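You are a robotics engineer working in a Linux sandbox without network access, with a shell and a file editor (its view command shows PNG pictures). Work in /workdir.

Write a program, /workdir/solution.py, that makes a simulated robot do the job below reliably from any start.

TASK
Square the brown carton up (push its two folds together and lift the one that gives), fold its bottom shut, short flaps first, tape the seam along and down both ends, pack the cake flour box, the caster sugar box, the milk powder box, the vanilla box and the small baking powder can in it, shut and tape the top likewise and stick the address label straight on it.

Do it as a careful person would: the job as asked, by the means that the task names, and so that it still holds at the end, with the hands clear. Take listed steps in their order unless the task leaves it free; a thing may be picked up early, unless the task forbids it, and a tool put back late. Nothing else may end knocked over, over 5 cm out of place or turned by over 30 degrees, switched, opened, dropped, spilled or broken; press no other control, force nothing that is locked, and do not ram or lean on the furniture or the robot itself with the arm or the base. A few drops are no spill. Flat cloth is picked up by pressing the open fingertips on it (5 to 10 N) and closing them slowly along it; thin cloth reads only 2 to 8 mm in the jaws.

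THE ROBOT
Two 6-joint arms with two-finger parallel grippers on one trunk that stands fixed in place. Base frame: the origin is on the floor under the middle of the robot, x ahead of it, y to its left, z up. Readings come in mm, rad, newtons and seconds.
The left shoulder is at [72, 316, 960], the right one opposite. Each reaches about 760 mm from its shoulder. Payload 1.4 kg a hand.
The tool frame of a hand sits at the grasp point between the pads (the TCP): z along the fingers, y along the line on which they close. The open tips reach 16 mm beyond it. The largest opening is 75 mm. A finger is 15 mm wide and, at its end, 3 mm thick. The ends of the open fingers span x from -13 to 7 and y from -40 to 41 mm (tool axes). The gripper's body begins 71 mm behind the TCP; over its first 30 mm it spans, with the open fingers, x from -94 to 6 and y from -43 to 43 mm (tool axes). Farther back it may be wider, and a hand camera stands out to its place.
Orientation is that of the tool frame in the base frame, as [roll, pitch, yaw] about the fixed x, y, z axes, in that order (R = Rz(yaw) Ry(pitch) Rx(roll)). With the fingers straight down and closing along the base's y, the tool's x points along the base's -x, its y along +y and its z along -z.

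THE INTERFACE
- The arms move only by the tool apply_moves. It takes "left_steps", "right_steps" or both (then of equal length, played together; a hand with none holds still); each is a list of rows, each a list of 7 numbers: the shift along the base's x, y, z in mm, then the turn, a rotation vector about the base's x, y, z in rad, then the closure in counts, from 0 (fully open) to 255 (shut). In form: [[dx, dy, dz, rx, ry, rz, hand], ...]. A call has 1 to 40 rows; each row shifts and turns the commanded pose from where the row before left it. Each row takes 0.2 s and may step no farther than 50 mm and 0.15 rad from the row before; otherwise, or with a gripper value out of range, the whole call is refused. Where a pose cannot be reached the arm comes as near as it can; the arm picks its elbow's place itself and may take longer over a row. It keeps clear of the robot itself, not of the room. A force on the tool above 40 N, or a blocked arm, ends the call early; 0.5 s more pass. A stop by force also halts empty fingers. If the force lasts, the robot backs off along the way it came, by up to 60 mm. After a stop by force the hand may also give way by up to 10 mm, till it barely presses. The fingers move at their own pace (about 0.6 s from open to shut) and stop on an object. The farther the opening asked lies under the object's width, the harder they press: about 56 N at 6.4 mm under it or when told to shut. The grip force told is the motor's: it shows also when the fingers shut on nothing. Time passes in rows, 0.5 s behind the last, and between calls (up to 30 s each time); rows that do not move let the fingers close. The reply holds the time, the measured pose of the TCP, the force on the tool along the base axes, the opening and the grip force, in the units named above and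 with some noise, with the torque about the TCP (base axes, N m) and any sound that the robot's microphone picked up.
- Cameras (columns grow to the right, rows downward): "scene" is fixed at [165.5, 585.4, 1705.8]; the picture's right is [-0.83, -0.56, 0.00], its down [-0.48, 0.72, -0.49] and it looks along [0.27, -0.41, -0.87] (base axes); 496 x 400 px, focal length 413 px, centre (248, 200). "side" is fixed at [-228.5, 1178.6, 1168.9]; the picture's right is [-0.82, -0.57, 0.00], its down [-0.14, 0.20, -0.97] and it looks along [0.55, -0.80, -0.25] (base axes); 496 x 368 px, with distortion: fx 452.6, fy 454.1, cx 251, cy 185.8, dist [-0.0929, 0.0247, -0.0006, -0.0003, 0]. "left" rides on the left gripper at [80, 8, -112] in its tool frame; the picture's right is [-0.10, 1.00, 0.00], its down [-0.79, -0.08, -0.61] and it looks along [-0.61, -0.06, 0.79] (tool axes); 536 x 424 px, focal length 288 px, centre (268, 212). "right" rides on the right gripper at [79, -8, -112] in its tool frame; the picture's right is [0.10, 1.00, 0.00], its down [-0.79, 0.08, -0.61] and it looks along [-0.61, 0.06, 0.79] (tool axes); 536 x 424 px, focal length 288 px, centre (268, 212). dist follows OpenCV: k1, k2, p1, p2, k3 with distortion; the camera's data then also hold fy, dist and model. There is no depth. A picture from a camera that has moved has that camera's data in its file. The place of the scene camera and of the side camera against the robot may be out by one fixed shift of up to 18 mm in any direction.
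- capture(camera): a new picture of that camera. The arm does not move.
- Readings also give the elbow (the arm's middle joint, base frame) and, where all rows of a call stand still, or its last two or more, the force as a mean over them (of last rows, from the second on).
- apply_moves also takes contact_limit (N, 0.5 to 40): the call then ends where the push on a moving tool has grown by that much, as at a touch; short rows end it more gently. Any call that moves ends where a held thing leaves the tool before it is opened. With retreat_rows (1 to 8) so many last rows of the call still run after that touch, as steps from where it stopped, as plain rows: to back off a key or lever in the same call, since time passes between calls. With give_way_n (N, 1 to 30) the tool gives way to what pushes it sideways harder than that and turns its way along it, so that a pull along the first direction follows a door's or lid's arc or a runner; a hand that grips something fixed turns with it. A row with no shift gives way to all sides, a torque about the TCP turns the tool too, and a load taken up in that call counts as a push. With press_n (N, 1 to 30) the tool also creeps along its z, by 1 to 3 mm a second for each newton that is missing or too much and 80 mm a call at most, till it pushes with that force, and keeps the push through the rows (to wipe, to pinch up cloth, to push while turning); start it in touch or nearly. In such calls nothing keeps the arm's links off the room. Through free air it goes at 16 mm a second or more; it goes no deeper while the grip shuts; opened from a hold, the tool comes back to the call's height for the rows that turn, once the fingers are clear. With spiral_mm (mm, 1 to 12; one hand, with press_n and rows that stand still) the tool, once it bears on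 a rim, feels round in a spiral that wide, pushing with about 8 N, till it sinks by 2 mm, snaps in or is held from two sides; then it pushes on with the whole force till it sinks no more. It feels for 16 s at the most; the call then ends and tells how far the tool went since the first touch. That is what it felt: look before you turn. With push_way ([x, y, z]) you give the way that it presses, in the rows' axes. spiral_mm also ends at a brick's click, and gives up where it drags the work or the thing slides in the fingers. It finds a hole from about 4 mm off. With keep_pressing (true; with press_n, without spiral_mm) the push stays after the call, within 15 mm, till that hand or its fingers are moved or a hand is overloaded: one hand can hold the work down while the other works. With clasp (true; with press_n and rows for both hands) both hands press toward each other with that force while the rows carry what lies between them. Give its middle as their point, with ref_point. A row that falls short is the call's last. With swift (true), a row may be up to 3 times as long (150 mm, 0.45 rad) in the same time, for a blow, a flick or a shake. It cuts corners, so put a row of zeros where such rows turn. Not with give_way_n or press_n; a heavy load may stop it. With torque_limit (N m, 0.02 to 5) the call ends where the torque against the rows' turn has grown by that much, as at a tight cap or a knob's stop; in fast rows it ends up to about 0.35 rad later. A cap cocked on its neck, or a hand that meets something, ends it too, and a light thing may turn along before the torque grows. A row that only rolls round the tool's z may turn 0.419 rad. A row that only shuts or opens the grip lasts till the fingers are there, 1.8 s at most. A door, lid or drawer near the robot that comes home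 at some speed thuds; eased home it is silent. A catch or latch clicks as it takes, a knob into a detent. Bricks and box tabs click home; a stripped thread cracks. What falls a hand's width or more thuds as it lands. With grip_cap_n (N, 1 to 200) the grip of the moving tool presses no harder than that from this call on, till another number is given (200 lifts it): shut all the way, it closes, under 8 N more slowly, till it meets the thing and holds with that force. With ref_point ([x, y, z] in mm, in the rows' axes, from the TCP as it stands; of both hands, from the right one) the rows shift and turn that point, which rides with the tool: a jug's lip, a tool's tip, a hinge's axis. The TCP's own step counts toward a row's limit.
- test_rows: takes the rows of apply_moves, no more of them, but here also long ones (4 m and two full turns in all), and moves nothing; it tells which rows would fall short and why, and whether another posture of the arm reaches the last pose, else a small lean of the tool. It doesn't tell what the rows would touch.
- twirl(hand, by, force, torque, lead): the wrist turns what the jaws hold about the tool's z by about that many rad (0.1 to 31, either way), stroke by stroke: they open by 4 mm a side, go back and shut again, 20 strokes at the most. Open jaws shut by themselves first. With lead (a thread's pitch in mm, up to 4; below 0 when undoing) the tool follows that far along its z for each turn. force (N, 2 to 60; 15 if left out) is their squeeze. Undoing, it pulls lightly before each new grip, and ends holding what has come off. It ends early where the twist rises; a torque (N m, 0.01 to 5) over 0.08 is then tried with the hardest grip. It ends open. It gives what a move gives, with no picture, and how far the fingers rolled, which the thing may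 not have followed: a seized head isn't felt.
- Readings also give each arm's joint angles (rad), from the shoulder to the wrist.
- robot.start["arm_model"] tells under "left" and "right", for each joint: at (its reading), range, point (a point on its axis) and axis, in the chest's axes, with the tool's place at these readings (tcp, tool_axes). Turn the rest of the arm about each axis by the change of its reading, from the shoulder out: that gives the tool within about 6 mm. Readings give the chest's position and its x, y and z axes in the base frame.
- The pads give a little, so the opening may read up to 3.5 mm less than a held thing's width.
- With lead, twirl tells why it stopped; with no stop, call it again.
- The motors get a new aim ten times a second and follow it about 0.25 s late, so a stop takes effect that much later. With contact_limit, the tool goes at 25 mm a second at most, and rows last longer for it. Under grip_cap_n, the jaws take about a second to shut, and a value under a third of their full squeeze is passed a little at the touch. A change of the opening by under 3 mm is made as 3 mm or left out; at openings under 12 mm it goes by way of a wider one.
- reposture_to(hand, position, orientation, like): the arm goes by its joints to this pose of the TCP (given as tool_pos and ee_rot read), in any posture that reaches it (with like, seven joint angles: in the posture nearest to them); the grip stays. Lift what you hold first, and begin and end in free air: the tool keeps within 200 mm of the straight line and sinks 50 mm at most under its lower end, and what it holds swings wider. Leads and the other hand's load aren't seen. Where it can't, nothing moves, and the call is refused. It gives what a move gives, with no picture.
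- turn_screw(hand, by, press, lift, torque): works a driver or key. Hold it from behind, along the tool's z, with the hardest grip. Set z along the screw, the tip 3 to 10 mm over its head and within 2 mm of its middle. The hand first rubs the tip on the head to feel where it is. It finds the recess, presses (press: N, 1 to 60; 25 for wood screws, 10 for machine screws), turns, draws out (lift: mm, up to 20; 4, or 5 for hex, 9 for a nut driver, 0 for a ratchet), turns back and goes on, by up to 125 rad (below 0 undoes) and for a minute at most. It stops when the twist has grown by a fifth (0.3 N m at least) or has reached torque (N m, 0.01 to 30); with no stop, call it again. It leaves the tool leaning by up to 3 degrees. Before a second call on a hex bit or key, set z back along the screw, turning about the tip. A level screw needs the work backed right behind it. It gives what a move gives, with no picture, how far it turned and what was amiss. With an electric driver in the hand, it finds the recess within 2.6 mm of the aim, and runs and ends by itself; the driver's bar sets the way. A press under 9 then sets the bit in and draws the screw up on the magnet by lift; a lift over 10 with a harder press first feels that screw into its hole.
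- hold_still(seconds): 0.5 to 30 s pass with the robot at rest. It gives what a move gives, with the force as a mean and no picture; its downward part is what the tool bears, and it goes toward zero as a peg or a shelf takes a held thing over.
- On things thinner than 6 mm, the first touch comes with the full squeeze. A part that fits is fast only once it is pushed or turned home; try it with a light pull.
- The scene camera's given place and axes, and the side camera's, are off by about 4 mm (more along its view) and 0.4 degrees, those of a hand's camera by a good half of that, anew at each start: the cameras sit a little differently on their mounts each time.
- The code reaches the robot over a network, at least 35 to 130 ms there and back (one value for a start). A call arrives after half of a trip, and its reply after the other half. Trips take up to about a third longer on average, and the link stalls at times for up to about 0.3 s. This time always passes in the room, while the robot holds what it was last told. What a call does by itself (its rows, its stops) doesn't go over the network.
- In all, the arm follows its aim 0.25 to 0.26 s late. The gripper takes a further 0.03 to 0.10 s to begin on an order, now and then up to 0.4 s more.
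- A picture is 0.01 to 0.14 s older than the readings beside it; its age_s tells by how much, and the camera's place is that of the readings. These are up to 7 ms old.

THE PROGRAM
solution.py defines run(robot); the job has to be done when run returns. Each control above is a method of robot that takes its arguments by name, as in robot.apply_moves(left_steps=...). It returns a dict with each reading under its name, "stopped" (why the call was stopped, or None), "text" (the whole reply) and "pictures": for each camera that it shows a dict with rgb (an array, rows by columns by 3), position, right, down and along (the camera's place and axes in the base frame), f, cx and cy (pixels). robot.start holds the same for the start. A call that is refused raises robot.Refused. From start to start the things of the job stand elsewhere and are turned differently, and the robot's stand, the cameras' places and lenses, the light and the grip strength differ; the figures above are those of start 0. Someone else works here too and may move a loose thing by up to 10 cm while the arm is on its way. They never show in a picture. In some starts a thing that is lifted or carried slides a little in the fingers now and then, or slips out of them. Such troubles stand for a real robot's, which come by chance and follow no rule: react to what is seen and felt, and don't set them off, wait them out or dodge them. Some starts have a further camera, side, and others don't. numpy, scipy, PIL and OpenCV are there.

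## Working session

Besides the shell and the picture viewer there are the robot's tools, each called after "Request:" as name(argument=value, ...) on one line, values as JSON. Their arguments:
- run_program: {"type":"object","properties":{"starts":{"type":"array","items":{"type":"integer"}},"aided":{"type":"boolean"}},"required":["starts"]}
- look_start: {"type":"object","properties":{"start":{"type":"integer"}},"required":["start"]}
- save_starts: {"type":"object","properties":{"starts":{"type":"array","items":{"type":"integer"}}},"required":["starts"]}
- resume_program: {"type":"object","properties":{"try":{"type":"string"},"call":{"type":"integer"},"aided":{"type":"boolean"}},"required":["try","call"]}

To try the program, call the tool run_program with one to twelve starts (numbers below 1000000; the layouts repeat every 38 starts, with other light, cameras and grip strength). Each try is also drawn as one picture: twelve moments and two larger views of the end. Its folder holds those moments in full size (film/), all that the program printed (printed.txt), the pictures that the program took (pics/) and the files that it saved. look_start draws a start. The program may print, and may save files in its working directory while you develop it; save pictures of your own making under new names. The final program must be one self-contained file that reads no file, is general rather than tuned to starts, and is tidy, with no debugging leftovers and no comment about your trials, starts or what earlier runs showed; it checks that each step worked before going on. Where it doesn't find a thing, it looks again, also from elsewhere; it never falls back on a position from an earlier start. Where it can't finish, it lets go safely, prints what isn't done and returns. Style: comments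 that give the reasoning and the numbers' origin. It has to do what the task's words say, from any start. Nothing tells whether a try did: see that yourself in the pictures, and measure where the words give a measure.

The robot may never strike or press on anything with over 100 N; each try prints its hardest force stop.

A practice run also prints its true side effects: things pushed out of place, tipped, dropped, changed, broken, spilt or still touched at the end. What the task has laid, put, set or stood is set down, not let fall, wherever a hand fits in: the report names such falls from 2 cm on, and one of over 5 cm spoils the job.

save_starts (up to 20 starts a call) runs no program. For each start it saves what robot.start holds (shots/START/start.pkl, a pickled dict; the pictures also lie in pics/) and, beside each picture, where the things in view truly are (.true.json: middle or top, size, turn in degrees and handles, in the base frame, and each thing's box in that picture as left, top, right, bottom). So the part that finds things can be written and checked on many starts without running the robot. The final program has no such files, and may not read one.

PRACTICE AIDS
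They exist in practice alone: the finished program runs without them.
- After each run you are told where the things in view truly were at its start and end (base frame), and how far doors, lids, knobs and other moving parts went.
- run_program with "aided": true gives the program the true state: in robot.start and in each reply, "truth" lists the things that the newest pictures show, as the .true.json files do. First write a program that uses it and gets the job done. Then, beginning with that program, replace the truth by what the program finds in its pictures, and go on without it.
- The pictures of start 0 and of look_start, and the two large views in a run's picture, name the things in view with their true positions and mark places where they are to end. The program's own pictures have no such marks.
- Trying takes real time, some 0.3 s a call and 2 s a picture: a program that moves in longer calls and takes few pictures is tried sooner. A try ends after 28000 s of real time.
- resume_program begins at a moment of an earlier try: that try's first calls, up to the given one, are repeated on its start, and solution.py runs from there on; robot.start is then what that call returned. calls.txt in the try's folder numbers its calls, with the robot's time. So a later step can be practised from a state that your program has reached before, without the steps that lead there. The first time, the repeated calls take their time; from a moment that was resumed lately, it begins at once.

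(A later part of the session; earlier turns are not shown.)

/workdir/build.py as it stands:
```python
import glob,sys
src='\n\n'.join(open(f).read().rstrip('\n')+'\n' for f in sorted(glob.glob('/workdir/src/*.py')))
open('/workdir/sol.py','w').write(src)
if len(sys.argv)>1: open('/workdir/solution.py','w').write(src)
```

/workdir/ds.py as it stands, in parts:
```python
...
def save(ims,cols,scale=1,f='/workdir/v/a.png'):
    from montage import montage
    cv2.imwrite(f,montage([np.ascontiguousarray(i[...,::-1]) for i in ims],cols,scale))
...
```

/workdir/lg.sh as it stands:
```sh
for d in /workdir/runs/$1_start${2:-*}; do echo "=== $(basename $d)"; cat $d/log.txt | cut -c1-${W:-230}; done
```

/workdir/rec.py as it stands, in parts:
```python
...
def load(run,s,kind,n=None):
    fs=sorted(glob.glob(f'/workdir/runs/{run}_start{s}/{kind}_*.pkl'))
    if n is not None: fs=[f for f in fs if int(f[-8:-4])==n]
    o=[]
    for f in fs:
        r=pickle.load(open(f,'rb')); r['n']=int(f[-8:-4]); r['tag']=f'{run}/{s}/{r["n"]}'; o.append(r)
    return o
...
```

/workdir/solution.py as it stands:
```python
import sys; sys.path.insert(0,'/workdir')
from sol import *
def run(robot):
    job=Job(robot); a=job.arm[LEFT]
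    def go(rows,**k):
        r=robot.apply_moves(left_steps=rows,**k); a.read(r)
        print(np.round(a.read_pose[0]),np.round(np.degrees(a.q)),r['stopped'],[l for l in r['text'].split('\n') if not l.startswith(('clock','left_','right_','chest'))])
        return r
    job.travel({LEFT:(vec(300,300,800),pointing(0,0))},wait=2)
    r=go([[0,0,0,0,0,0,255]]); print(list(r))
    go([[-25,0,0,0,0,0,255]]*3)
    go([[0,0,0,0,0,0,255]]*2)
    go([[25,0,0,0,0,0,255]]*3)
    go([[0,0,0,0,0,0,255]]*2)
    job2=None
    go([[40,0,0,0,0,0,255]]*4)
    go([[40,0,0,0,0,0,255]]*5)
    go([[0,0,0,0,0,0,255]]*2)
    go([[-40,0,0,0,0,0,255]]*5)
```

```bash
cd /workdir && ls runs/075_start96 | head -100 | tr '\n' ' '; W=200 bash lg.sh 075 | grep -n -i -E "pack|splay|spread|== |While" | head -80
```

```text
calls.txt ck_1.pkl ck_2.pkl ck_3.pkl ck_4.pkl ck_5.pkl ck_6.pkl ck_7.pkl ck_8.pkl ck_9.pkl con_0038.pkl con_0055.pkl con_0076.pkl con_0109.pkl con_0126.pkl con_0140.pkl con_0156.pkl con_0167.pkl con_0182.pkl con_0198.pkl con_0219.pkl con_0230.pkl con_0274.pkl con_0286.pkl con_0298.pkl con_0312.pkl con_0330.pkl con_0341.pkl con_0387.pkl con_0406.pkl con_0419.pkl con_0430.pkl con_0439.pkl con_0454.pkl con_0464.pkl con_0479.pkl con_0489.pkl con_0504.pkl con_0514.pkl con_0529.pkl con_0539.pkl con_0556.pkl con_0567.pkl con_0572.pkl con_0590.pkl con_0606.pkl con_0624.pkl con_0635.pkl con_0651.pkl con_0662.pkl con_0711.pkl con_0722.pkl con_0771.pkl con_0782.pkl film film.png lag.pkl loc_0049.pkl loc_0071.pkl loc_0104.pkl loc_0121.pkl loc_0136.pkl loc_0151.pkl loc_0163.pkl loc_0179.pkl loc_0194.pkl loc_0206.pkl loc_0211.pkl loc_0215.pkl loc_0259.pkl loc_0269.pkl loc_0281.pkl loc_0293.pkl loc_0305.pkl loc_0308.pkl loc_0323.pkl loc_0326.pkl loc_0371.pkl loc_0381.pkl loc_0399.pkl loc_0414.pkl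 loc_0426.pkl loc_0450.pkl loc_0475.pkl loc_0500.pkl loc_0525.pkl loc_0550.pkl loc_0563.pkl loc_0586.pkl loc_0602.pkl loc_0614.pkl loc_0619.pkl loc_0631.pkl loc_0643.pkl loc_0647.pkl loc_0693.pkl loc_0704.pkl loc_0707.pkl loc_0753.pkl loc_0764.pkl 1:=== 075_start101
4:-- finding the things cpu 33s == ck1 call 34 t81
6:-- readying the tape gun cpu 1s == ck2 call 50 t109
9:-- squaring the carton up cpu 11s == ck3 call 98 t200
11:-- standing it up cpu 9s == ck4 call 115 t240
17:-- folding the bottom shut cpu 10s == ck5 call 187 t404
30:-- taping the bottom cpu 14s == ck6 call 323 t664
32:-- turning the carton over cpu 6s == ck7 call 341 t702
33:#355 spread_long_flaps:14 carton (405,29,794) az108 sk91 -1,1,-9,-12 m0.52/2v 1s d(-2,-4,1) r(-0,0,1.3) sk-1 -1,-0,2,-4
34:#367 splay_short_flaps:15 carton (413,31,792) az111 sk93 -38,-35,-10,-8 m0.49/2v 1s d(-1,1,-0) r(-0,-0,0.1) sk0 1,-2,1,1
35:#392 pack:39 carton (413,31,793) az110 sk93 -38,-36,-10,-9 m0.47/2v 1s d(-0,1,0) r(-0,-0,-0.2) sk1 0,-3,1,-0
36:#416 pack:39 carton (413,31,793) az111 sk93 -38,-36,-10,-8 m0.49/2v 1s d(-0,2,0) r(-0,-0,0.0) sk0 0,-3,1,0
37:#439 pack:39 carton (412,23,794) az111 sk92 -38,-33,-10,-7 m0.50/2v 1s d(-1,0,2) r(-0,0,0.0) sk-0 1,-1,0,1
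39:While trying to pack the vanilla box: a move fell short.
41:FAILED packing Trouble('stopped in row 2 (left hand): the force on the tool passed its limit at 43 N (the readings are from after the stop); the commanded pose is now the measured one') ['pack_goods:2
42:=== 075_start106
45:-- finding the things cpu 33s == ck1 call 34 t78
47:-- readying the tape gun cpu 1s == ck2 call 50 t105
49:-- squaring the carton up cpu 2s == ck3 call 81 t165
51:-- standing it up cpu 19s == ck4 call 98 t215
57:-- folding the bottom shut cpu 8s == ck5 call 163 t370
63:While trying to tape the seam: the tape has not taken everywhere.
69:While trying to tape the seam: the tape has not taken everywhere.
77:While trying to tape the seam: the tape has not taken everywhere.
80:=== 075_start111
83:-- finding the things cpu 34s == ck1 call 34 t79
85:-- readying the tape gun cpu 1s == ck2 call 49 t107
87:-- squaring the carton up cpu 2s == ck3 call 86 t176
89:-- standing it up cpu 7s == ck4 call 101 t213
94:-- folding the bottom shut cpu 8s == ck5 call 158 t352
100:While trying to tape the seam: the tape has not taken everywhere.
109:While trying to tape the seam: the tape has not taken everywhere.
117:While trying to tape the seam: the tape has not taken everywhere.
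120:=== 075_start76
123:-- finding the things cpu 30s == ck1 call 34 t77
125:-- readying the tape gun cpu 1s == ck2 call 50 t105
127:-- squaring the carton up cpu 2s == ck3 call 90 t172
129:-- standing it up cpu 10s == ck4 call 107 t213
136:-- folding the bottom shut cpu 12s == ck5 call 183 t387
141:While trying to tape the seam: the tape has not taken everywhere.
148:While trying to tape the seam: the tape has not taken everywhere.
162:-- taping the bottom cpu 20s == ck6 call 434 t844
164:-- turning the carton over cpu 6s == ck7 call 453 t884
165:#467 spread_long_flaps:14 carton (392,167,793) az114 sk92 16,1,-10,-10 m0.62/2v 1s d(3,-1,1) r(0,0,0.1) sk-0 -1,-0,1,-1
166:#480 splay_short_flaps:15 carton (405,168,794) az116 sk91 -36,-35,-11,-9 m0.59/2v 1s d(1,-1,2) r(1,0,0.3) sk-1 -3,1,0,-0
167:#505 pack:39 carton (405,168,794) az116 sk92 -37,-35,-9,-9 m0.59/2v 1s d(2,-0,1) r(1,0,0.4) sk-0 -3,1,2,-1
168:#529 pack:39 carton (404,168,793) az115 sk92 -36,-35,-11,-10 m0.60/2v 1s d(0,-1,1) r(1,1,0.2) sk-1 -3,1,0,-2
169:   c 541 pack:21 [27.] d(-3,10,1) r(0,0,1.3) sk-1 -3,1,0,-2 the carton is not where it was
170:While trying to pack the milk powder box: the carton is not where it was.
173:#582 pack:39 carton (409,146,794) az115 sk92 -35,-36,-11,-10 m0.58/2v 1s d(0,0,1) r(0,0,0.3) sk-0 -1,0,0,-1
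174:   c 586 pack:9 [28.] d(-1,-0,-0) yaw0.1 tilt0 the vanilla box is not where it was
175:While trying to pack the vanilla box: the fingers missed it.
178:While trying to pack the vanilla box: the fingers missed it.
181:#653 pack:39 carton (411,146,793) az116 sk92 87,-35,-10,-10 m0.57/2v 1s d(3,0,1) r(0,0,0.7) sk-1 150,1,1,-2 BAD
182:   c 657 pack:9 [45.] d(1,-0,-2) yaw-16.9 tilt0 
183:#678 pack:39 carton (411,145,793) az115 sk91 87,-36,-10,-10 m0.56/2v 1s d(2,-0,0) r(0,0,0.4) sk-1 150,0,1,-2 BAD
184:-- packing cpu 29s == ck8 call 679 t1269
185:While trying to move the carton: the fingers cannot get at the carton's ends.
187:While trying to move the carton: the fingers cannot get at the carton's ends.
189:While trying to move the carton: the fingers cannot get at the carton's ends.
192:=== 075_start81
195:-- finding the things cpu 34s == ck1 call 34 t78
197:-- readying the tape gun cpu 1s == ck2 call 50 t105
199:-- squaring the carton up cpu 2s == ck3 call 89 t175
201:-- standing it up cpu 8s == ck4 call 106 t215
204:While trying to fold the short flaps: a short flap is not folded.
208:While trying to fold the short flaps: a short flap is not folded.
211:While trying to fold the short flaps: a short flap is not folded.
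214:=== 075_start86
217:-- finding the things cpu 33s == ck1 call 34 t79
219:-- readying the tape gun cpu 1s == ck2 call 48 t106
221:-- squaring the carton up cpu 2s == ck3 call 82 t170
223:-- standing it up cpu 11s == ck4 call 97 t212
225:While trying to fold the short flaps: a short flap is not folded.
229:While trying to fold the short flaps: a short flap is not folded.
233:While trying to fold the short flaps: a short flap is not folded.
236:=== 075_start91
239:-- finding the things cpu 34s == ck1 call 34 t80
241:-- readying the tape gun cpu 0s == ck2 call 48 t106
243:While trying to square the carton up: a move fell short.
```

```bash
cd /workdir && cat src/c_sight.py; cat rec.py ds.py; ls runs/075_start*/shot_* | wc -l
```

```text
# ----------------------------------------------------------------------------------------------
# Seeing: a thing of known shape is laid over the pictures so that its edges fall on theirs.
# ----------------------------------------------------------------------------------------------
# The twelve edges of a unit cube: their ends, and the normals of the two faces that meet there.
CUBE_FACES = np.array([[a * u, b * v] for u, v in ((Y, Z), (Z, X), (X, Y)) for a, b in product((-1, 1), repeat=2)])
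CUBE_ENDS = np.array([[(u + v + s * cross(u, v)) / 2 for s in (-1, 1)] for u, v in CUBE_FACES])


def box_edges(boxes):
    return (np.vstack([box.p + (CUBE_ENDS * box.size) @ box.R.T for box in boxes] + [np.zeros((0, 2, 3))]),
            np.vstack([CUBE_FACES @ box.R.T for box in boxes] + [np.zeros((0, 2, 3))]))


def ring_edges(middle, radius, facing):
    """A level circle as edges of some 6 mm; facing is 1 for a top's rim and -1 for a foot's."""
    count = int(radius)
    angles = np.linspace(0, 2 * np.pi, count + 1)
    out = np.column_stack([np.cos(angles), np.sin(angles), 0 * angles])
    rim = middle + radius / np.cos(np.pi / count) * out
    return np.stack([rim[:-1], rim[1:]], 1), np.stack([(out[:-1] + out[1:]) / 2, np.tile(facing * Z, (count, 1))], 1)


class Thing:
    """A rigid thing. In its own axes: boxes and rings that show as edges, and boxes for its bulk.

    A coloured one has paint: its hue (degrees), its least saturation, and points that show them.
    """

    paint = None
    spread = (10, 10, 3, 0, 0, 6)    # how far a first guess of its figures (see changed) may be off

    def __init__(self, p, parts=(), rings=(), bulk=None, paint=None):
        self.p, self.R, self.parts, self.bulk, self.paint = vec(*p), np.eye(3), parts, bulk or parts, paint
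        self.own_edges = [np.vstack(rows) for rows in zip(box_edges(parts), *(ring_edges(*ring) for ring in rings))]

    pose = property(lambda self: (self.p, self.R))

    def but(self, **changes):
        other = copy(self)
        vars(other).update(changes)
        return other

    def at(self, p, R):
        return self.but(p=p, R=R)

    def changed(self, by):
        """Shifted by the first three figures (mm) and turned by the next three (degrees)."""
        return self.at(self.p + by[:3], turned(np.radians(by[3:6])) @ self.R)

    def placed(self, boxes):
        return [Box(self.p + self.R @ box.p, self.R @ box.R, box.size) for box in boxes]

    def boxes(self):
        return self.placed(self.bulk)

    def solids(self):
        return self.placed(self.parts)

    def edges(self):
        return self.p + self.own_edges[0] @ self.R.T, self.own_edges[1] @ self.R.T

    def variants(self):
        return [self]

    def matched(self, views, others):
        return fitted(self, self.spread, views, others)

    def refined(self, views, corrected, others):
        return self, corrected


def crossed(starts, ends, boxes):
    """Which of the straight lines from starts to ends touch one of the boxes."""
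    if not boxes:
        return np.zeros(len(starts), bool)
    axes, half = np.array([box.R for box in boxes]), np.array([box.size for box in boxes])[:, None] / 2
    start, way = (starts - np.array([box.p for box in boxes])[:, None]) @ axes, (ends - starts) @ axes + 1e-9
    low, high = (-half - start) / way, (half - start) / way
    enter, leave = np.minimum(low, high).max(2), np.maximum(low, high).min(2)
    return ((enter < leave) & (leave > 0) & (enter < 1)).any(0)


class Spots:
    """Points along a thing's edges, step mm apart, but for edges that lie flush with another face."""

    def __init__(self, thing, step=8.0, only=None):
        ends, faces = thing.edges()
        counts = np.round(np.linalg.norm(ends[:, 1] - ends[:, 0], axis=1) / step + 0.05).astype(int)
        counts = np.maximum(counts, np.linalg.norm(ends[:, 1] - ends[:, 0], axis=1) > 5)
        if only is not None:
            counts *= np.isin(np.arange(len(counts)), only)
        edge = np.repeat(np.arange(len(counts)), counts)
        share = (np.arange(len(edge)) - (np.cumsum(counts) - counts)[edge] + 0.5) / counts[edge]
        points, self.solids = ends[edge, 0] + share[:, None] * (ends[edge, 1] - ends[edge, 0]), thing.solids()
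        beyond = [points + 1.2 * faces[edge, k] - 0.6 * faces[edge, 1 - k] for k in (0, 1)]
        kept = ~(crossed(beyond[0], beyond[0], self.solids) | crossed(beyond[1], beyond[1], self.solids))
        self.edge, self.share, self.points, self.faces = edge[kept], share[kept, None], points[kept], faces[edge[kept]]
        self.along = ends[self.edge, 1] - ends[self.edge, 0]
        self.along /= np.linalg.norm(self.along, axis=1, keepdims=True)

    def on(self, thing):
        """The same points, on the thing as changed."""
        ends = thing.edges()[0][self.edge]
        return ends[:, 0] + self.share * (ends[:, 1] - ends[:, 0])

    def unhidden(self, view, others):
        facing = np.einsum("nki,ni->nk", self.faces, view.p - self.points).max(1) > 0
        return facing & ~crossed(self.points + 0.4 * self.faces.sum(1), view.p, self.solids + others)

    def seen(self, view, others):
        """The numbers of the points that a picture shows, their pixels, and the edges' normals there."""
        pixels = view.project(self.points)
        which = np.flatnonzero(view.shows(pixels) & self.unhidden(view, others))
        along = view.project(self.points[which] + self.along[which]) - pixels[which]
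        return which, pixels[which], along[:, ::-1] * [-1, 1] / (np.linalg.norm(along, axis=1, keepdims=True) + 1e-9)


def edge_strength(gradients, normals):
    """How clear an edge with these normals is (0 to 1); the table's grain makes about 0.02 a pixel."""
    x, y = normals[..., :1], normals[..., 1:]
    across, along = gradients[..., :3] * x + gradients[..., 3:] * y, gradients[..., 3:] * x - gradients[..., :3] * y
    steep = np.maximum(np.linalg.norm(across, axis=-1) - 1.5 * np.linalg.norm(along, axis=-1), 0)
    return steep / (steep + 0.035)


def nearest_edges(view, pixels, normals, reach):
    """For each pixel, how far along its normal the likeliest edge within about reach lies, and its strength."""
    offsets = np.arange(-np.ceil(2 * reach) - 1, np.ceil(2 * reach) + 1.1, 0.5 if reach < 2 else 1)
    lines, along = pixels[:, None] + offsets[:, None] * normals[:, None], normals[:, None, ::-1] * [-1, 1]
    strength = edge_strength(sum(view.gradients_at(lines + k * along) for k in (-2, 0, 2)) / 3, normals[:, None])
    before, here, after = strength[:, :-2], strength[:, 1:-1], strength[:, 2:]
    peaks = here * (here >= before) * (here > after)
    best = np.arange(len(pixels)), (peaks * np.exp(-0.5 * (offsets[1:-1] / reach) ** 2)).argmax(1)
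    between_steps = (after - before)[best] / np.maximum(2 * (2 * here - before - after)[best], 1e-6)
    return offsets[1:-1][best[1]] + np.clip(between_steps, -0.5, 0.5) * (offsets[1] - offsets[0]), peaks[best]


def support(thing, views, others, only=None, reach=1.2):
    """The summed strength of the pictures' edges that lie on the thing's, and the number of points seen."""
    spots, total, count = Spots(thing, only=only), 0.0, 0
    for view in views:
        _, pixels, normals = spots.seen(view, others)
        if len(pixels):
            offset, strength = nearest_edges(view, pixels, normals, reach)
            total, count = total + strength @ np.exp(-0.5 * (offset / reach) ** 2), count + len(pixels)
    return total, count


def edge_equations(thing, free, views, others, reach):
    """Normal matrix and gradient of the edges' misfit, over the thing's free figures and the cameras' poses."""
    spots, count = Spots(thing), int(free.sum())
    slopes = np.stack([spots.on(thing.changed(0.1 * one)) - spots.points for one in np.eye(len(free))[free]], 2) / 0.1
    matrix, gradient = np.zeros((count + 6 * len(views),) * 2), np.zeros(count + 6 * len(views))
    for i, view in enumerate(views):
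        which, pixels, normals = spots.seen(view, others)
        if len(which):
            offset, strength = nearest_edges(view, pixels, normals, reach)
            by_point, by_camera = (np.einsum("nk,nki->ni", normals, s) for s in pixel_slopes(view, spots.points[which]))
            rows = np.hstack([np.einsum("ni,nij->nj", by_point, slopes[which]), by_camera])
            weight = strength / (1 + (offset / reach) ** 2) / reach ** 2
            mine = np.r_[:count, count + 6 * i:count + 6 * i + 6]
            matrix[np.ix_(mine, mine)] += rows.T * weight @ rows
            gradient[mine] -= rows.T @ (weight * offset)
    return matrix, gradient


def fitted(thing, spread, views, others, reaches=(4, 3, 3, 2, 2, 1.5, 1.2, 1, 1)):
    """The thing moved onto the edges, and the pictures' poses with the play that this shows.

    spread tells by how much each of the thing's figures may be off.
    """
    spread = np.asarray(spread, float)
    free, views = spread > 0, [copy(view) for view in views]
    stiffness = block_diag(np.diag(spread[free] ** -2), *(np.linalg.inv(view.doubt) for view in views))
    moved, count = np.zeros(len(stiffness)), int(free.sum())
    for reach in reaches:
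        matrix, gradient = edge_equations(thing, free, views, others, reach)
        step = -np.linalg.solve(matrix + stiffness, gradient + stiffness @ moved)
        moved += step
        thing = thing.changed(np.eye(len(free))[free].T @ step[:count])
        for view, own in zip(views, step[count:].reshape(-1, 6)):
            view.p, view.R = view.p + own[:3], turned(own[3:]) @ view.R
    return thing, views


# For a thing close to a hand, seen by its camera: what counts is its place relative to the hand.
ON_HAND, CLOSE_REACHES = np.diag(np.repeat([0.3, 0.001], 3) ** 2), (8, 6, 4, 3, 3, 2, 2, 1.5, 1.2, 1)


def paint_shown(thing, view, shifts=np.zeros((1, 3))):
    """For each shift, how far the picture has the thing's colour where it would then be (0 to 1)."""
    if thing.paint is None:
        return np.zeros(len(shifts))
    hue, saturation, points = thing.paint
    return view.coloured(view.project(thing.p + points @ thing.R.T + shifts[:, None]), hue, saturation).mean(1)


def likeliest(thing, views, shifts, turns, count):
    """The best few, with their scores, of all places that a thing takes by these shifts and turns (degrees) about the upright."""
    scores = np.zeros((len(turns), len(shifts)))
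    for k, turn in enumerate(turns):
        turned_thing = thing.changed(vec(0, 0, 0, 0, 0, turn))
        spots = Spots(turned_thing, 14.0)
        for view in views:
            which = spots.unhidden(view, [])
            points = spots.points[which] + shifts[:, None]
            middle = spots.points[which] + shifts.mean(0)
            along = view.project(middle + spots.along[which]) - view.project(middle)
            scores[k] += view.near_edges(view.project(points), np.arctan2(along[:, 1], along[:, 0])).sum(1)
            scores[k] += 0.6 * len(middle) * paint_shown(turned_thing, view, shifts)
    found = []
    for _ in range(count):
        k, j = np.unravel_index(scores.argmax(), scores.shape)
        found.append((scores[k, j], thing.changed(np.r_[shifts[j], 0, 0, turns[k]])))
        scores[np.ix_(np.abs(turns - turns[k]) < 7, np.linalg.norm(shifts - shifts[j], axis=1) < 14)] = -np.inf
    return found


def grid(ahead, across, step):
    """Level shifts of up to so many mm ahead or back, and to either side."""
    return np.array(list(product(*(step * np.arange(-int(far / step), int(far / step) + 1) for far in (ahead, across)), [0.0])))


def merit(thing, views, others):
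    """How well the pictures bear a thing out. Chance gives up to 0.4 or so; little in view counts as little."""
    total, seen = np.transpose([support(thing, [view], others) for view in views])
    colour = seen @ [paint_shown(thing, view)[0] for view in views]
    return (total.sum() if thing.paint is None else 0.6 * total.sum() + 0.7 * colour) / (seen.sum() + 15)


def found(thing, views, others, shifts, turns, count=3):
    """The best fit from among the likeliest places, and its merit."""
    guesses = [guess for variant in thing.variants() for guess in likeliest(variant, views, shifts, np.asarray(turns, float), count)]
    fits = [guess.matched(views, others) for _, guess in sorted(guesses, key=lambda pair: -pair[0])[:count]]
    best, corrected = max(fits, key=lambda fit: merit(*fit, others))
    best, corrected = best.refined(views, corrected, others)
    return best, merit(best, corrected, others)
from ds import *
import dev
def load(run,s,kind,n=None):
    fs=sorted(glob.glob(f'/workdir/runs/{run}_start{s}/{kind}_*.pkl'))
    if n is not None: fs=[f for f in fs if int(f[-8:-4])==n]
    o=[]
    for f in fs:
        r=pickle.load(open(f,'rb')); r['n']=int(f[-8:-4]); r['tag']=f'{run}/{s}/{r["n"]}'; o.append(r)
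    return o
def pic(v,things,others=[],scale=1): return np.ascontiguousarray(draw(v,things,others,scale))
import sys,glob,pickle,os,time,copy
sys.path.insert(0,'/workdir')
import numpy as np
np.set_printoptions(precision=1,suppress=True,linewidth=190)
from sol import *
import truth as TT
STARTS=[0,1,2,4,5,6,10,16,18,29,32,36]
def raw(s,run='067'):
    st=pickle.load(open(f'/workdir/shots/{s%38}/start.pkl','rb'))
    arms={h:Arm(h,st) for h in SIDE}
    views=[pickle.load(open(f,'rb')) for f in sorted(glob.glob(f'/workdir/runs/{run}_start{s}/view_*.pkl'))[:16]]
    return arms,views
def cal(s):
    f=f'/workdir/v/cal{s}.pkl'
    if not os.path.exists(f):
        c=Calibration(*raw(s)); c.solve(); pickle.dump(c,open(f,'wb'))
    return pickle.load(open(f,'rb'))
def tr(s):
    T=TT.truth(s%38); T.update(pickle.load(open(f'/workdir/runs/067_start{s}/touch.pkl','rb'))[1]); return T
def touches(s,arms):
    o=[]
    for h,z,q,F in pickle.load(open(f'/workdir/runs/067_start{s}/touch.pkl','rb'))[0]:
        if z==-12:
            a=copy(arms[h]); a.q=q; a.push=-5*Z; o.append(min(a.point(vec(x,y,16))[2] for x in (-13,7) for y in (-3,3))-746.7)
    return np.array(o)
def ortho(v,z,x0,x1,y0,y1,res=1.0):
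    xs=np.arange(x1,x0,-res); ys=np.arange(y1,y0,-res); P=np.stack([*np.meshgrid(xs,ys,indexing='ij'),np.full((len(xs),len(ys)),z)],-1)
    uv=v.project(P).astype(np.float32); im=cv2.remap(v.rgb,uv[...,0],uv[...,1],cv2.INTER_CUBIC); ok=cv2.remap(v.free.astype(np.uint8),uv[...,0],uv[...,1],cv2.INTER_NEAREST)>0
    ok&=((P-v.p)@v.R[:,2])>0
    return im*ok[...,None],ok
def save(ims,cols,scale=1,f='/workdir/v/a.png'):
    from montage import montage
    cv2.imwrite(f,montage([np.ascontiguousarray(i[...,::-1]) for i in ims],cols,scale))
def draw(v,things,others=[],scale=1,crop=None):
    im=cv2.resize(v.rgb,None,fx=scale,fy=scale,interpolation=cv2.INTER_CUBIC)
    for t in things:
        w,px,n=Spots(t,5).seen(v,others)
        if len(w):
            off,st=nearest_edges(v,px,n,1.2); q=st*np.exp(-.5*(off/1.2)**2)
            for p,k in zip(px,q): cv2.circle(im,tuple(int(x) for x in (p+.5)*scale),1,(0,255,0) if k>.3 else (255,0,0),-1)
    return im[:int(300*scale)][::-1,::-1]
def flat(x,y,yaw):
    # middle of the flat carton; yaw of its bottom-to-top axis
    u=rot(Z,yaw)@X; R=np.column_stack([cross(Z,u),-Z,-u]); return Carton(vec(x,y,743.5+75*np.sin(np.radians(2))),R,2.0)
def az(v): return np.degrees(np.arctan2(v[1],v[0]))
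class Par(Thing):
    def __init__(s,f,dims,p,R):
        Thing.__init__(s,p,*f(*dims)); s.R=R; s.f=f; s.dims=np.array(dims,float)
    def changed(s,by):
        by=np.pad(by,(0,6+len(s.dims)-len(by))); return Par(s.f,s.dims+by[6:],s.p+by[:3],turned(np.radians(by[3:6]))@s.R)
def zoom(v,things,p,half=110,scale=3.,others=[]):
    im=draw(v,things,others,scale)[::-1,::-1]; u,w=(v.project(p)*scale).astype(int); h=int(half*scale); im=np.pad(im,((2*h,2*h),(2*h,2*h),(0,0)))
    return im[w+h+h//4:w+3*h-h//4,u+h:u+3*h][::-1,::-1]
64
```

```bash
cd /workdir && export OPENBLAS_NUM_THREADS=1 && python3 build.py && python3 - <<'E'
from rec import *
ims=[]
for s in (96,101,76):
    for r in load('075',s,'shot'):
        if r['where'].startswith('pack'):
            n=r['n']
            l=[x for x in load('075',s,'loc') if x['n']>n][0]
            ims+= [r['views'][0].rgb[::-1,::-1]]+[v.rgb[::-1,::-1] for v in l['views'][:2]]
            print(s,n,r['packed'])
save(ims[6:15]+ims[-6:],3,.75)
E
```

```text
96 446 ['cake flour box']
96 471 ['cake flour box', 'caster sugar box']
96 496 ['cake flour box', 'caster sugar box', 'milk powder box']
96 521 ['cake flour box', 'caster sugar box', 'milk powder box', 'vanilla box']
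96 546 ['cake flour box', 'caster sugar box', 'milk powder box', 'vanilla box', 'baking powder can']
101 388 ['cake flour box']
101 412 ['cake flour box', 'caster sugar box']
101 435 ['cake flour box', 'caster sugar box', 'milk powder box']
76 501 ['cake flour box']
76 525 ['cake flour box', 'caster sugar box']
76 578 ['cake flour box', 'caster sugar box', 'milk powder box']
76 649 ['cake flour box', 'caster sugar box', 'milk powder box', 'vanilla box']
76 674 ['cake flour box', 'caster sugar box', 'milk powder box', 'vanilla box', 'baking powder can']
```

View /workdir/v/a.png

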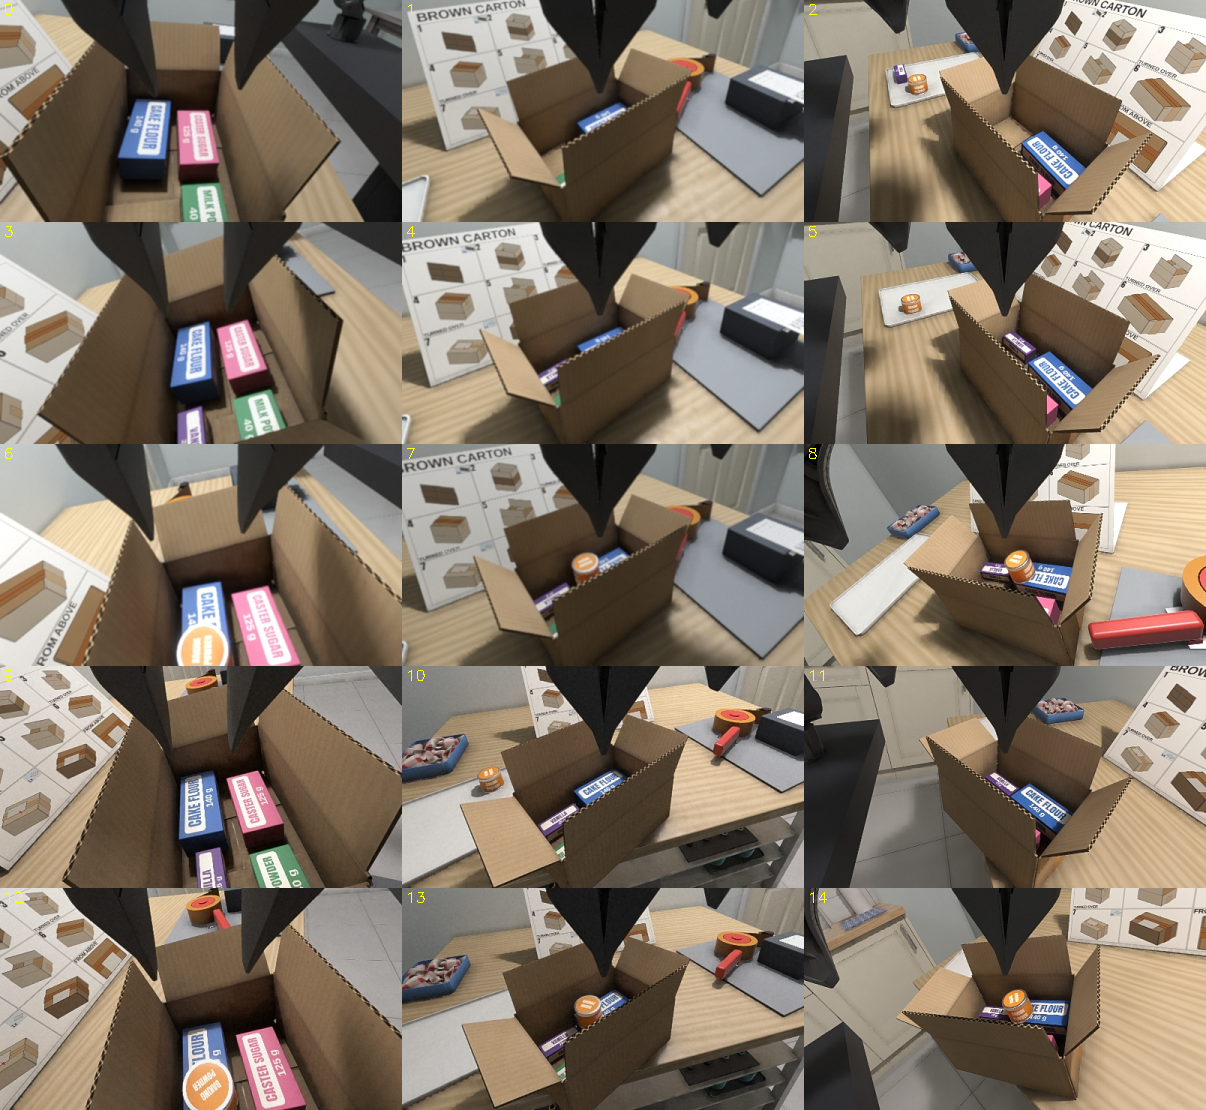

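```bash
cd /workdir && cat src/j_tape.py
```

```text
# ----------------------------------------------------------------------------------------------
# Taping. The left hand holds the carton while the gun comes up the right end and along the seam.
# The left end is out of the gun's reach, so the carton is turned round for a second strip.
# ----------------------------------------------------------------------------------------------
GUN_WEIGHT = 4.3    # N, as the arm reads it; it acts 10 mm ahead of the gun's middle
GUN_BALLS = np.vstack([rod(HANDLE - 62 * X, HANDLE + 58 * X, 16, 6), rod(ROLL, ROLL, 60, 1), rod((100, -30, 0), (100, -30, 0), 32, 1),
                       rod(ROLLER - 16 * Z, ROLLER + 16 * Z, 14, 3)])
GUN_JAWS = 50


def grip_gun(job, grasp):
    arm = job.arm[RIGHT]
    arm.grip = jaws(GUN_JAWS)
    job.approach({RIGHT: shifted(grasp, 70 * Z)}, TAPE_GUN)
    job.lead(RIGHT, shifted(grasp, 30 * Z), wait=1)
    job.settle(RIGHT, tries=2)
    job.lead(RIGHT, grasp, speed=80, wait=1)
    job.grip({RIGHT: SHUT}, wait=5)
    require(18 < arm.width < 25, "the fingers missed the gun's handle")


def release_gun(job, gun):
    job.grip({RIGHT: jaws(GUN_JAWS)}, wait=3)
    job.arm[RIGHT].held = None
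    job.shift(RIGHT, 80 * Z)
    return job.locate(TAPE_GUN, gun, hands=[RIGHT])


def gun_slide(gun, goal):
    """The gun's places on its way to the goal, turning about the roll."""
    turn, start, end = azimuth(gun.R.T @ goal.R[:, 0]), gun.p + gun.R @ ROLL, goal.p + goal.R @ ROLL
    places = [(start + share * (end - start), rot(Z, share * turn) @ gun.R) for share in np.linspace(0, 1, 7)]
    return [gun.at(roll - R @ ROLL, R) for roll, R in places]


def gun_work(grasps, *choices, enough=EASY):
    """The hand at, and over, each of the poses that grasps(gun, *choice) gives."""
    return Work(lambda *choice: [{RIGHT: shifted(grasp, height * Z)} for grasp in grasps(*choice) for height in (0, 72)],
                *choices, touches=(TAPE_GUN, "board", "table"), width=GUN_JAWS, enough=enough)


TAKING_GUN = gun_work(lambda gun: [gun_grasp(gun)])


def slide_gun(job, goal):
    """A slanted hand tips the gun a little, so it is slanted only if it cannot reach it otherwise."""
    gun = job.things[TAPE_GUN]
    slant = job.choose(gun_work(lambda start, *slant: [gun_pivot_grasp(place, *slant) for place in (start, goal)],
                                (0, 12, -12, 22), (10, 25), enough=0), gun)
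    grip_gun(job, gun_pivot_grasp(gun, *slant))
    job.lead(RIGHT, *(gun_pivot_grasp(place, *slant) for place in gun_slide(gun, goal)[1:]), speed=80, wait=2)
    require(gun_lies_at(release_gun(job, goal), goal), "the gun did not come along")


def gun_lies_at(gun, goal):
    return np.linalg.norm((gun.p - goal.p)[:2]) < 18 and abs(azimuth(gun.R.T @ goal.R[:, 0])) < 8


def move_gun(job, why, goal):
    job.attempt(why, lambda: slide_gun(job, goal), lambda: job.locate(TAPE_GUN, hands=[RIGHT]), lambda: gun_lies_at(job.things[TAPE_GUN], goal))


def gun_resting_place(job):
    """As the gun lies, the wrist cannot take it the way round that taping needs: turn it, and well out of the carton's way."""
    gun, board, places = job.gun_home, job.things["board"], []
    for turn, ahead, right in product(range(-30, -76, -5), range(-30, 91, 15), range(0, 81, 10)):
        R = rot(Z, turn) @ gun.R
        goal = gun.at(gun.p + gun.R @ (ROLL + vec(ahead, -right, 0)) - R @ ROLL, R)
        way = np.vstack([carried(GUN_BALLS, *place.pose) for place in gun_slide(gun, goal)[2:]])
        on_board = np.abs((goal.p + R @ ROLLER - board.p) @ board.R)[:2] < (165, 135)
        if on_board.all() and job.room.clearance(way, but=(TAPE_GUN, CARTON, "board", "table")) > 6:
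            places.append((goal, (170 - ahead - right) / 400 - turn / 1000))
    place = job.best_place([TAKING_GUN, gun_work(lambda goal: [gun_pivot_grasp(goal)])], places)
    require(place, "there is no room to turn the tape gun")
    return place


def have_gun(job, hold):
    arm, job.hold = job.arm[RIGHT], hold
    arm.load, arm.touch, arm.held = (GUN_WEIGHT, hold[0] + hold[1] @ (10 * X)), hold[0] + hold[1] @ ROLLER, carried(GUN_BALLS, *hold)


def measure_hold(job):
    """The gun may slide or droop between the jaws. The hand's camera sees its roll, free of any error of the arm."""
    arm, (p, R) = job.arm[RIGHT], job.hold
    arm.held = None
    if not 18 < arm.width < 25:
        arm.load = 0.0, 0 * Z
        job.note(TAPE_GUN, job.gun_rest.at(vec(*arm.point(p)[:2], job.gun_rest.p[2]), job.gun_rest.R))
        raise Trouble("the gun slipped out of the fingers")
    view = job.look(RIGHT)
    (view.p, view.R), view.doubt = hold_of(view, arm.pose()), ON_HAND
    for slips in ([(0, 0)], product((0, 10, 20, -10), (0, 10, 20, -10))):
        guesses = [GUN.at(rot(Y, -droop) @ p + slide * X, rot(Y, -droop) @ R) for slide, droop in slips]
        fits = [fitted(guess, (4, 1.5, 4, 1, 3, 0.3), [view], [], CLOSE_REACHES) for guess in guesses]
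        gun, views = max(fits, key=lambda fit: merit(*fit, []))
        if merit(gun, views, []) > 0.33:
            return have_gun(job, gun.pose)
    have_gun(job, job.hold)


def take_gun(job):
    if not job.suits([TAKING_GUN], job.locate(TAPE_GUN, hands=[RIGHT])):
        slide_gun(job, job.gun_rest)
    gun = job.things[TAPE_GUN]
    grip_gun(job, gun_grasp(gun))
    have_gun(job, hold_of(job.forget(TAPE_GUN), gun_grasp(gun)))
    job.shift(RIGHT, 70 * Z, speed=60, wait=2)
    measure_hold(job)


def put_gun_down(job):
    job.travel({RIGHT: shifted(holding(job.gun_rest, job.hold), 70 * Z)}, wait=1)
    measure_hold(job)
    arm, pose = job.arm[RIGHT], holding(job.gun_rest, job.hold)
    job.lead(RIGHT, shifted(pose, 14 * Z), wait=1)
    job.settle(RIGHT, tries=2)
    job.lead(RIGHT, shifted(pose, -2 * Z), speed=40, wait=1)
    arm.load = 0.0, 0 * Z
    job.lead(RIGHT, pose, speed=40, wait=1)
    release_gun(job, job.gun_rest)


STRADDLE = Work(lambda carton, lean: [{LEFT: astride(carton, height, lean)} for height in (0, 70)], (35, 42))
# The roller's way, as (along the seam, over the top, rake): to the end wall, up it, and round the corner in
# the air, since it would leap off the corner; then onto the top, along it, and up till the tape is cut.
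TO_WALL, ON_WALL, UP_WALL = (-150, -49, -35), (-125, -49, -35), (-125, -31, -35)
STRIP_START, STRIP_END = -89, 50
ROUND_CORNER = (-127, -28, -35), (-138, -4, -30), (-132, 22, -15), (STRIP_START, 25, 5)
CUTTING = (STRIP_END, 12, 10), (STRIP_END, 46, 0), (STRIP_END - 12, 112, -20)
STRIP = Work(lambda carton: [{RIGHT: gun_grasp(gun_on(carton, *place))} for place in (TO_WALL, UP_WALL, *ROUND_CORNER[2:], *CUTTING[::2])],
             touches=(TAPE_GUN,))
TAPING = [STRADDLE, STRIP]


def hold_shut(job):
    """A fingertip on each long flap, 55 mm from its crease; the jaws close as the flaps go down."""
    carton, arm, (lean,) = job.carton, job.arm[LEFT], job.choose(STRADDLE)
    rest = min((carton.flaps[UP, NEAR] + carton.flaps[UP, FAR]) / 2, 80)

    def stage(angle, force, above=0.0):
        return (*astride(carton, 55 * cosd(angle) + CARD * (sind(angle) - 1) + above, lean), -force * Z,
                jaws(2 * (FLAP - 55 * sind(angle) + CARD * cosd(angle))))

    arm.grip, arm.touch = OPEN, TOE
    job.approach({LEFT: stage(rest, 0, 34)[:2], RIGHT: job.arm[RIGHT].aim}, still=(RIGHT,))
    job.lead(LEFT, stage(rest, 0), speed=60, wait=1)
    job.lead(LEFT, *(stage(rest + share * (90 - rest), 14 * share * sind(rest + share * (90 - rest))) for share in np.linspace(0.2, 1, 5)),
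             stage(90, 17), speed=30, wait=2)
    job.note(CARTON, carton.folded(near=90, far=90, left=90, right=90))
    require(arm.point(TOE)[2] < carton.top[2] + 7, "the long flaps did not go down")


def rolling(job, place, aside, inward=0.0, down=0.0):
    """The waypoint that has the roller at this place, pressing toward the left end and down."""
    return *holding(gun_on(job.carton, *place, aside), job.hold), inward * job.carton.along - down * Z


def roller_offset(job):
    arm = job.arm[RIGHT]
    return arm.point(arm.touch) - job.carton.top


def roll_braced(job, waypoints, force, **options):
    """The left hand meets the gun's push on the end wall with a force that rises to this."""
    brace = [(*job.arm[LEFT].aim, -17 * Z - force * (k == len(waypoints)) * job.carton.along) for k in range(1, len(waypoints) + 1)]
    job.follow({RIGHT: waypoints, LEFT: brace}, **options)


def tape_up_wall(job):
    """The tape takes within 10 mm of the middle, and then rips off its roll audibly. Returns how far aside that was."""
    job.travel({RIGHT: rolling(job, TO_WALL, 0)[:2]}, wait=1)
    measure_hold(job)
    drift = 0.0
    for seam in (0, 0, -8, 8):
        aside, job.heard = seam - drift, ""
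        job.lead(RIGHT, rolling(job, TO_WALL, aside))
        job.settle(RIGHT, tries=2)
        # It takes on a wall from 4.5 N and on the top from 3 N; the joints' friction may swallow 3 N more.
        roll_braced(job, [rolling(job, ON_WALL, aside, force) for force in (0, 7.5)], 4, speed=40, wait=2)
        job.lead(RIGHT, rolling(job, UP_WALL, aside, 7.5, -0.5), speed=40, wait=1)
        if "rip" in job.heard:
            return seam
        drift = roller_offset(job) @ job.carton.away - aside
        roll_braced(job, [rolling(job, place, aside) for place in (UP_WALL, TO_WALL)], 0, speed=60)
    raise Trouble("the tape does not take on the end wall")


def tape_along_top(job, seam):
    left, right, aside, down = job.arm[LEFT], job.arm[RIGHT], seam, 8.0
    roll_braced(job, [rolling(job, place, aside) for place in ROUND_CORNER], 0, speed=60, wait=1)
    job.lead(RIGHT, rolling(job, (STRIP_START, 6, 5), aside), speed=40, wait=1)
    job.lead(RIGHT, rolling(job, (STRIP_START, 10, 5), aside, 0, down), speed=40, wait=2)
    for along in (-55, -15, STRIP_END):
        require(roller_offset(job)[2] > -4, "the roller ran off the top")
        if along == STRIP_END:
            # By now the tape holds the flaps, and the left hand is in the gun's way.
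            job.lead(LEFT, (*left.aim, 0 * Z), shifted(left.aim, 40 * (Z + job.carton.along)), speed=100)
            job.travel({LEFT: PARKED[LEFT]})
        aside -= 0.7 * (roller_offset(job) @ job.carton.away - seam)
        down = np.clip(down + 0.7 * (7 - GUN_WEIGHT - right.force[2]), 6, 13)
        job.lead(RIGHT, rolling(job, (along, 10, 10), aside, 1, down), speed=60, wait=2)
    job.lead(RIGHT, *(rolling(job, place, aside) for place in CUTTING), speed=100, wait=1)


def tape_on(views, points, across, normal):
    """For each point of a line on the card, whether there is tape: it is far less blue than the card 44 mm to either side."""
    shown = np.zeros(len(points), bool)
    for view in views:
        pixels = view.project(points[:, None] + np.outer((-14, -8, 8, 14, -48, -40, 40, 48), across))
        red, _, blue = np.moveaxis(cv2.remap(cv2.blur(view.rgb, (3, 3)), np.float32(pixels), None, cv2.INTER_LINEAR) + 10.0, -1, 0)
        blueness = np.log(blue / red)
        facing = unit(view.p - points[0]) @ normal > 0.2
        shown |= facing & view.shows(pixels).all(1) & (np.median(blueness[:, 4:], 1) - np.median(blueness[:, :4], 1) > 0.15)
    return shown


def check_strip(job):
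    """The strip is to run from 40 mm down the right end to beyond the middle of the top."""
    carton, views = job.locate(CARTON), []
    corner = carton.top - (LONG / 2 + CARD) * carton.along
    for swing in (45, 15, 70):
        views += job.pictures(corner + 35 * carton.along - 10 * Z, [RIGHT], swing, 370)
        on_top = tape_on(views, corner + np.outer(range(10, 131, 10), carton.along), carton.away, Z)
        on_wall = tape_on(views, corner - np.outer(range(12, 41, 7), Z), carton.away, -carton.along)
        if on_top.all() and on_wall.all():
            break
    if on_top.mean() > 0.5:
        job.note(CARTON, carton.folded(**dict.fromkeys(WALLS, 90)).but(taped=(*carton.taped, UP)))
    require(on_top.all() and on_wall.all(), "the tape has not taken everywhere")


def tape_right_half(job, later):
    arrange(job, TAPING, later)
    job.attempt("take the tape gun", lambda: take_gun(job), lambda: job.locate(TAPE_GUN, hands=[RIGHT]))
    try:
        hold_shut(job)
        tape_along_top(job, tape_up_wall(job))
    except Trouble:
        job.withdraw()
        raise
    finally:
        if job.arm[RIGHT].held is not None:
            put_gun_down(job)
    check_strip(job)


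def tape_seam(job, later):
    job.attempt("tape the seam", lambda: tape_right_half(job, []))
    turn_round(job, job.standing_place(TAPING, later, job.carton))
    job.attempt("tape the seam's other half", lambda: tape_right_half(job, later))
```

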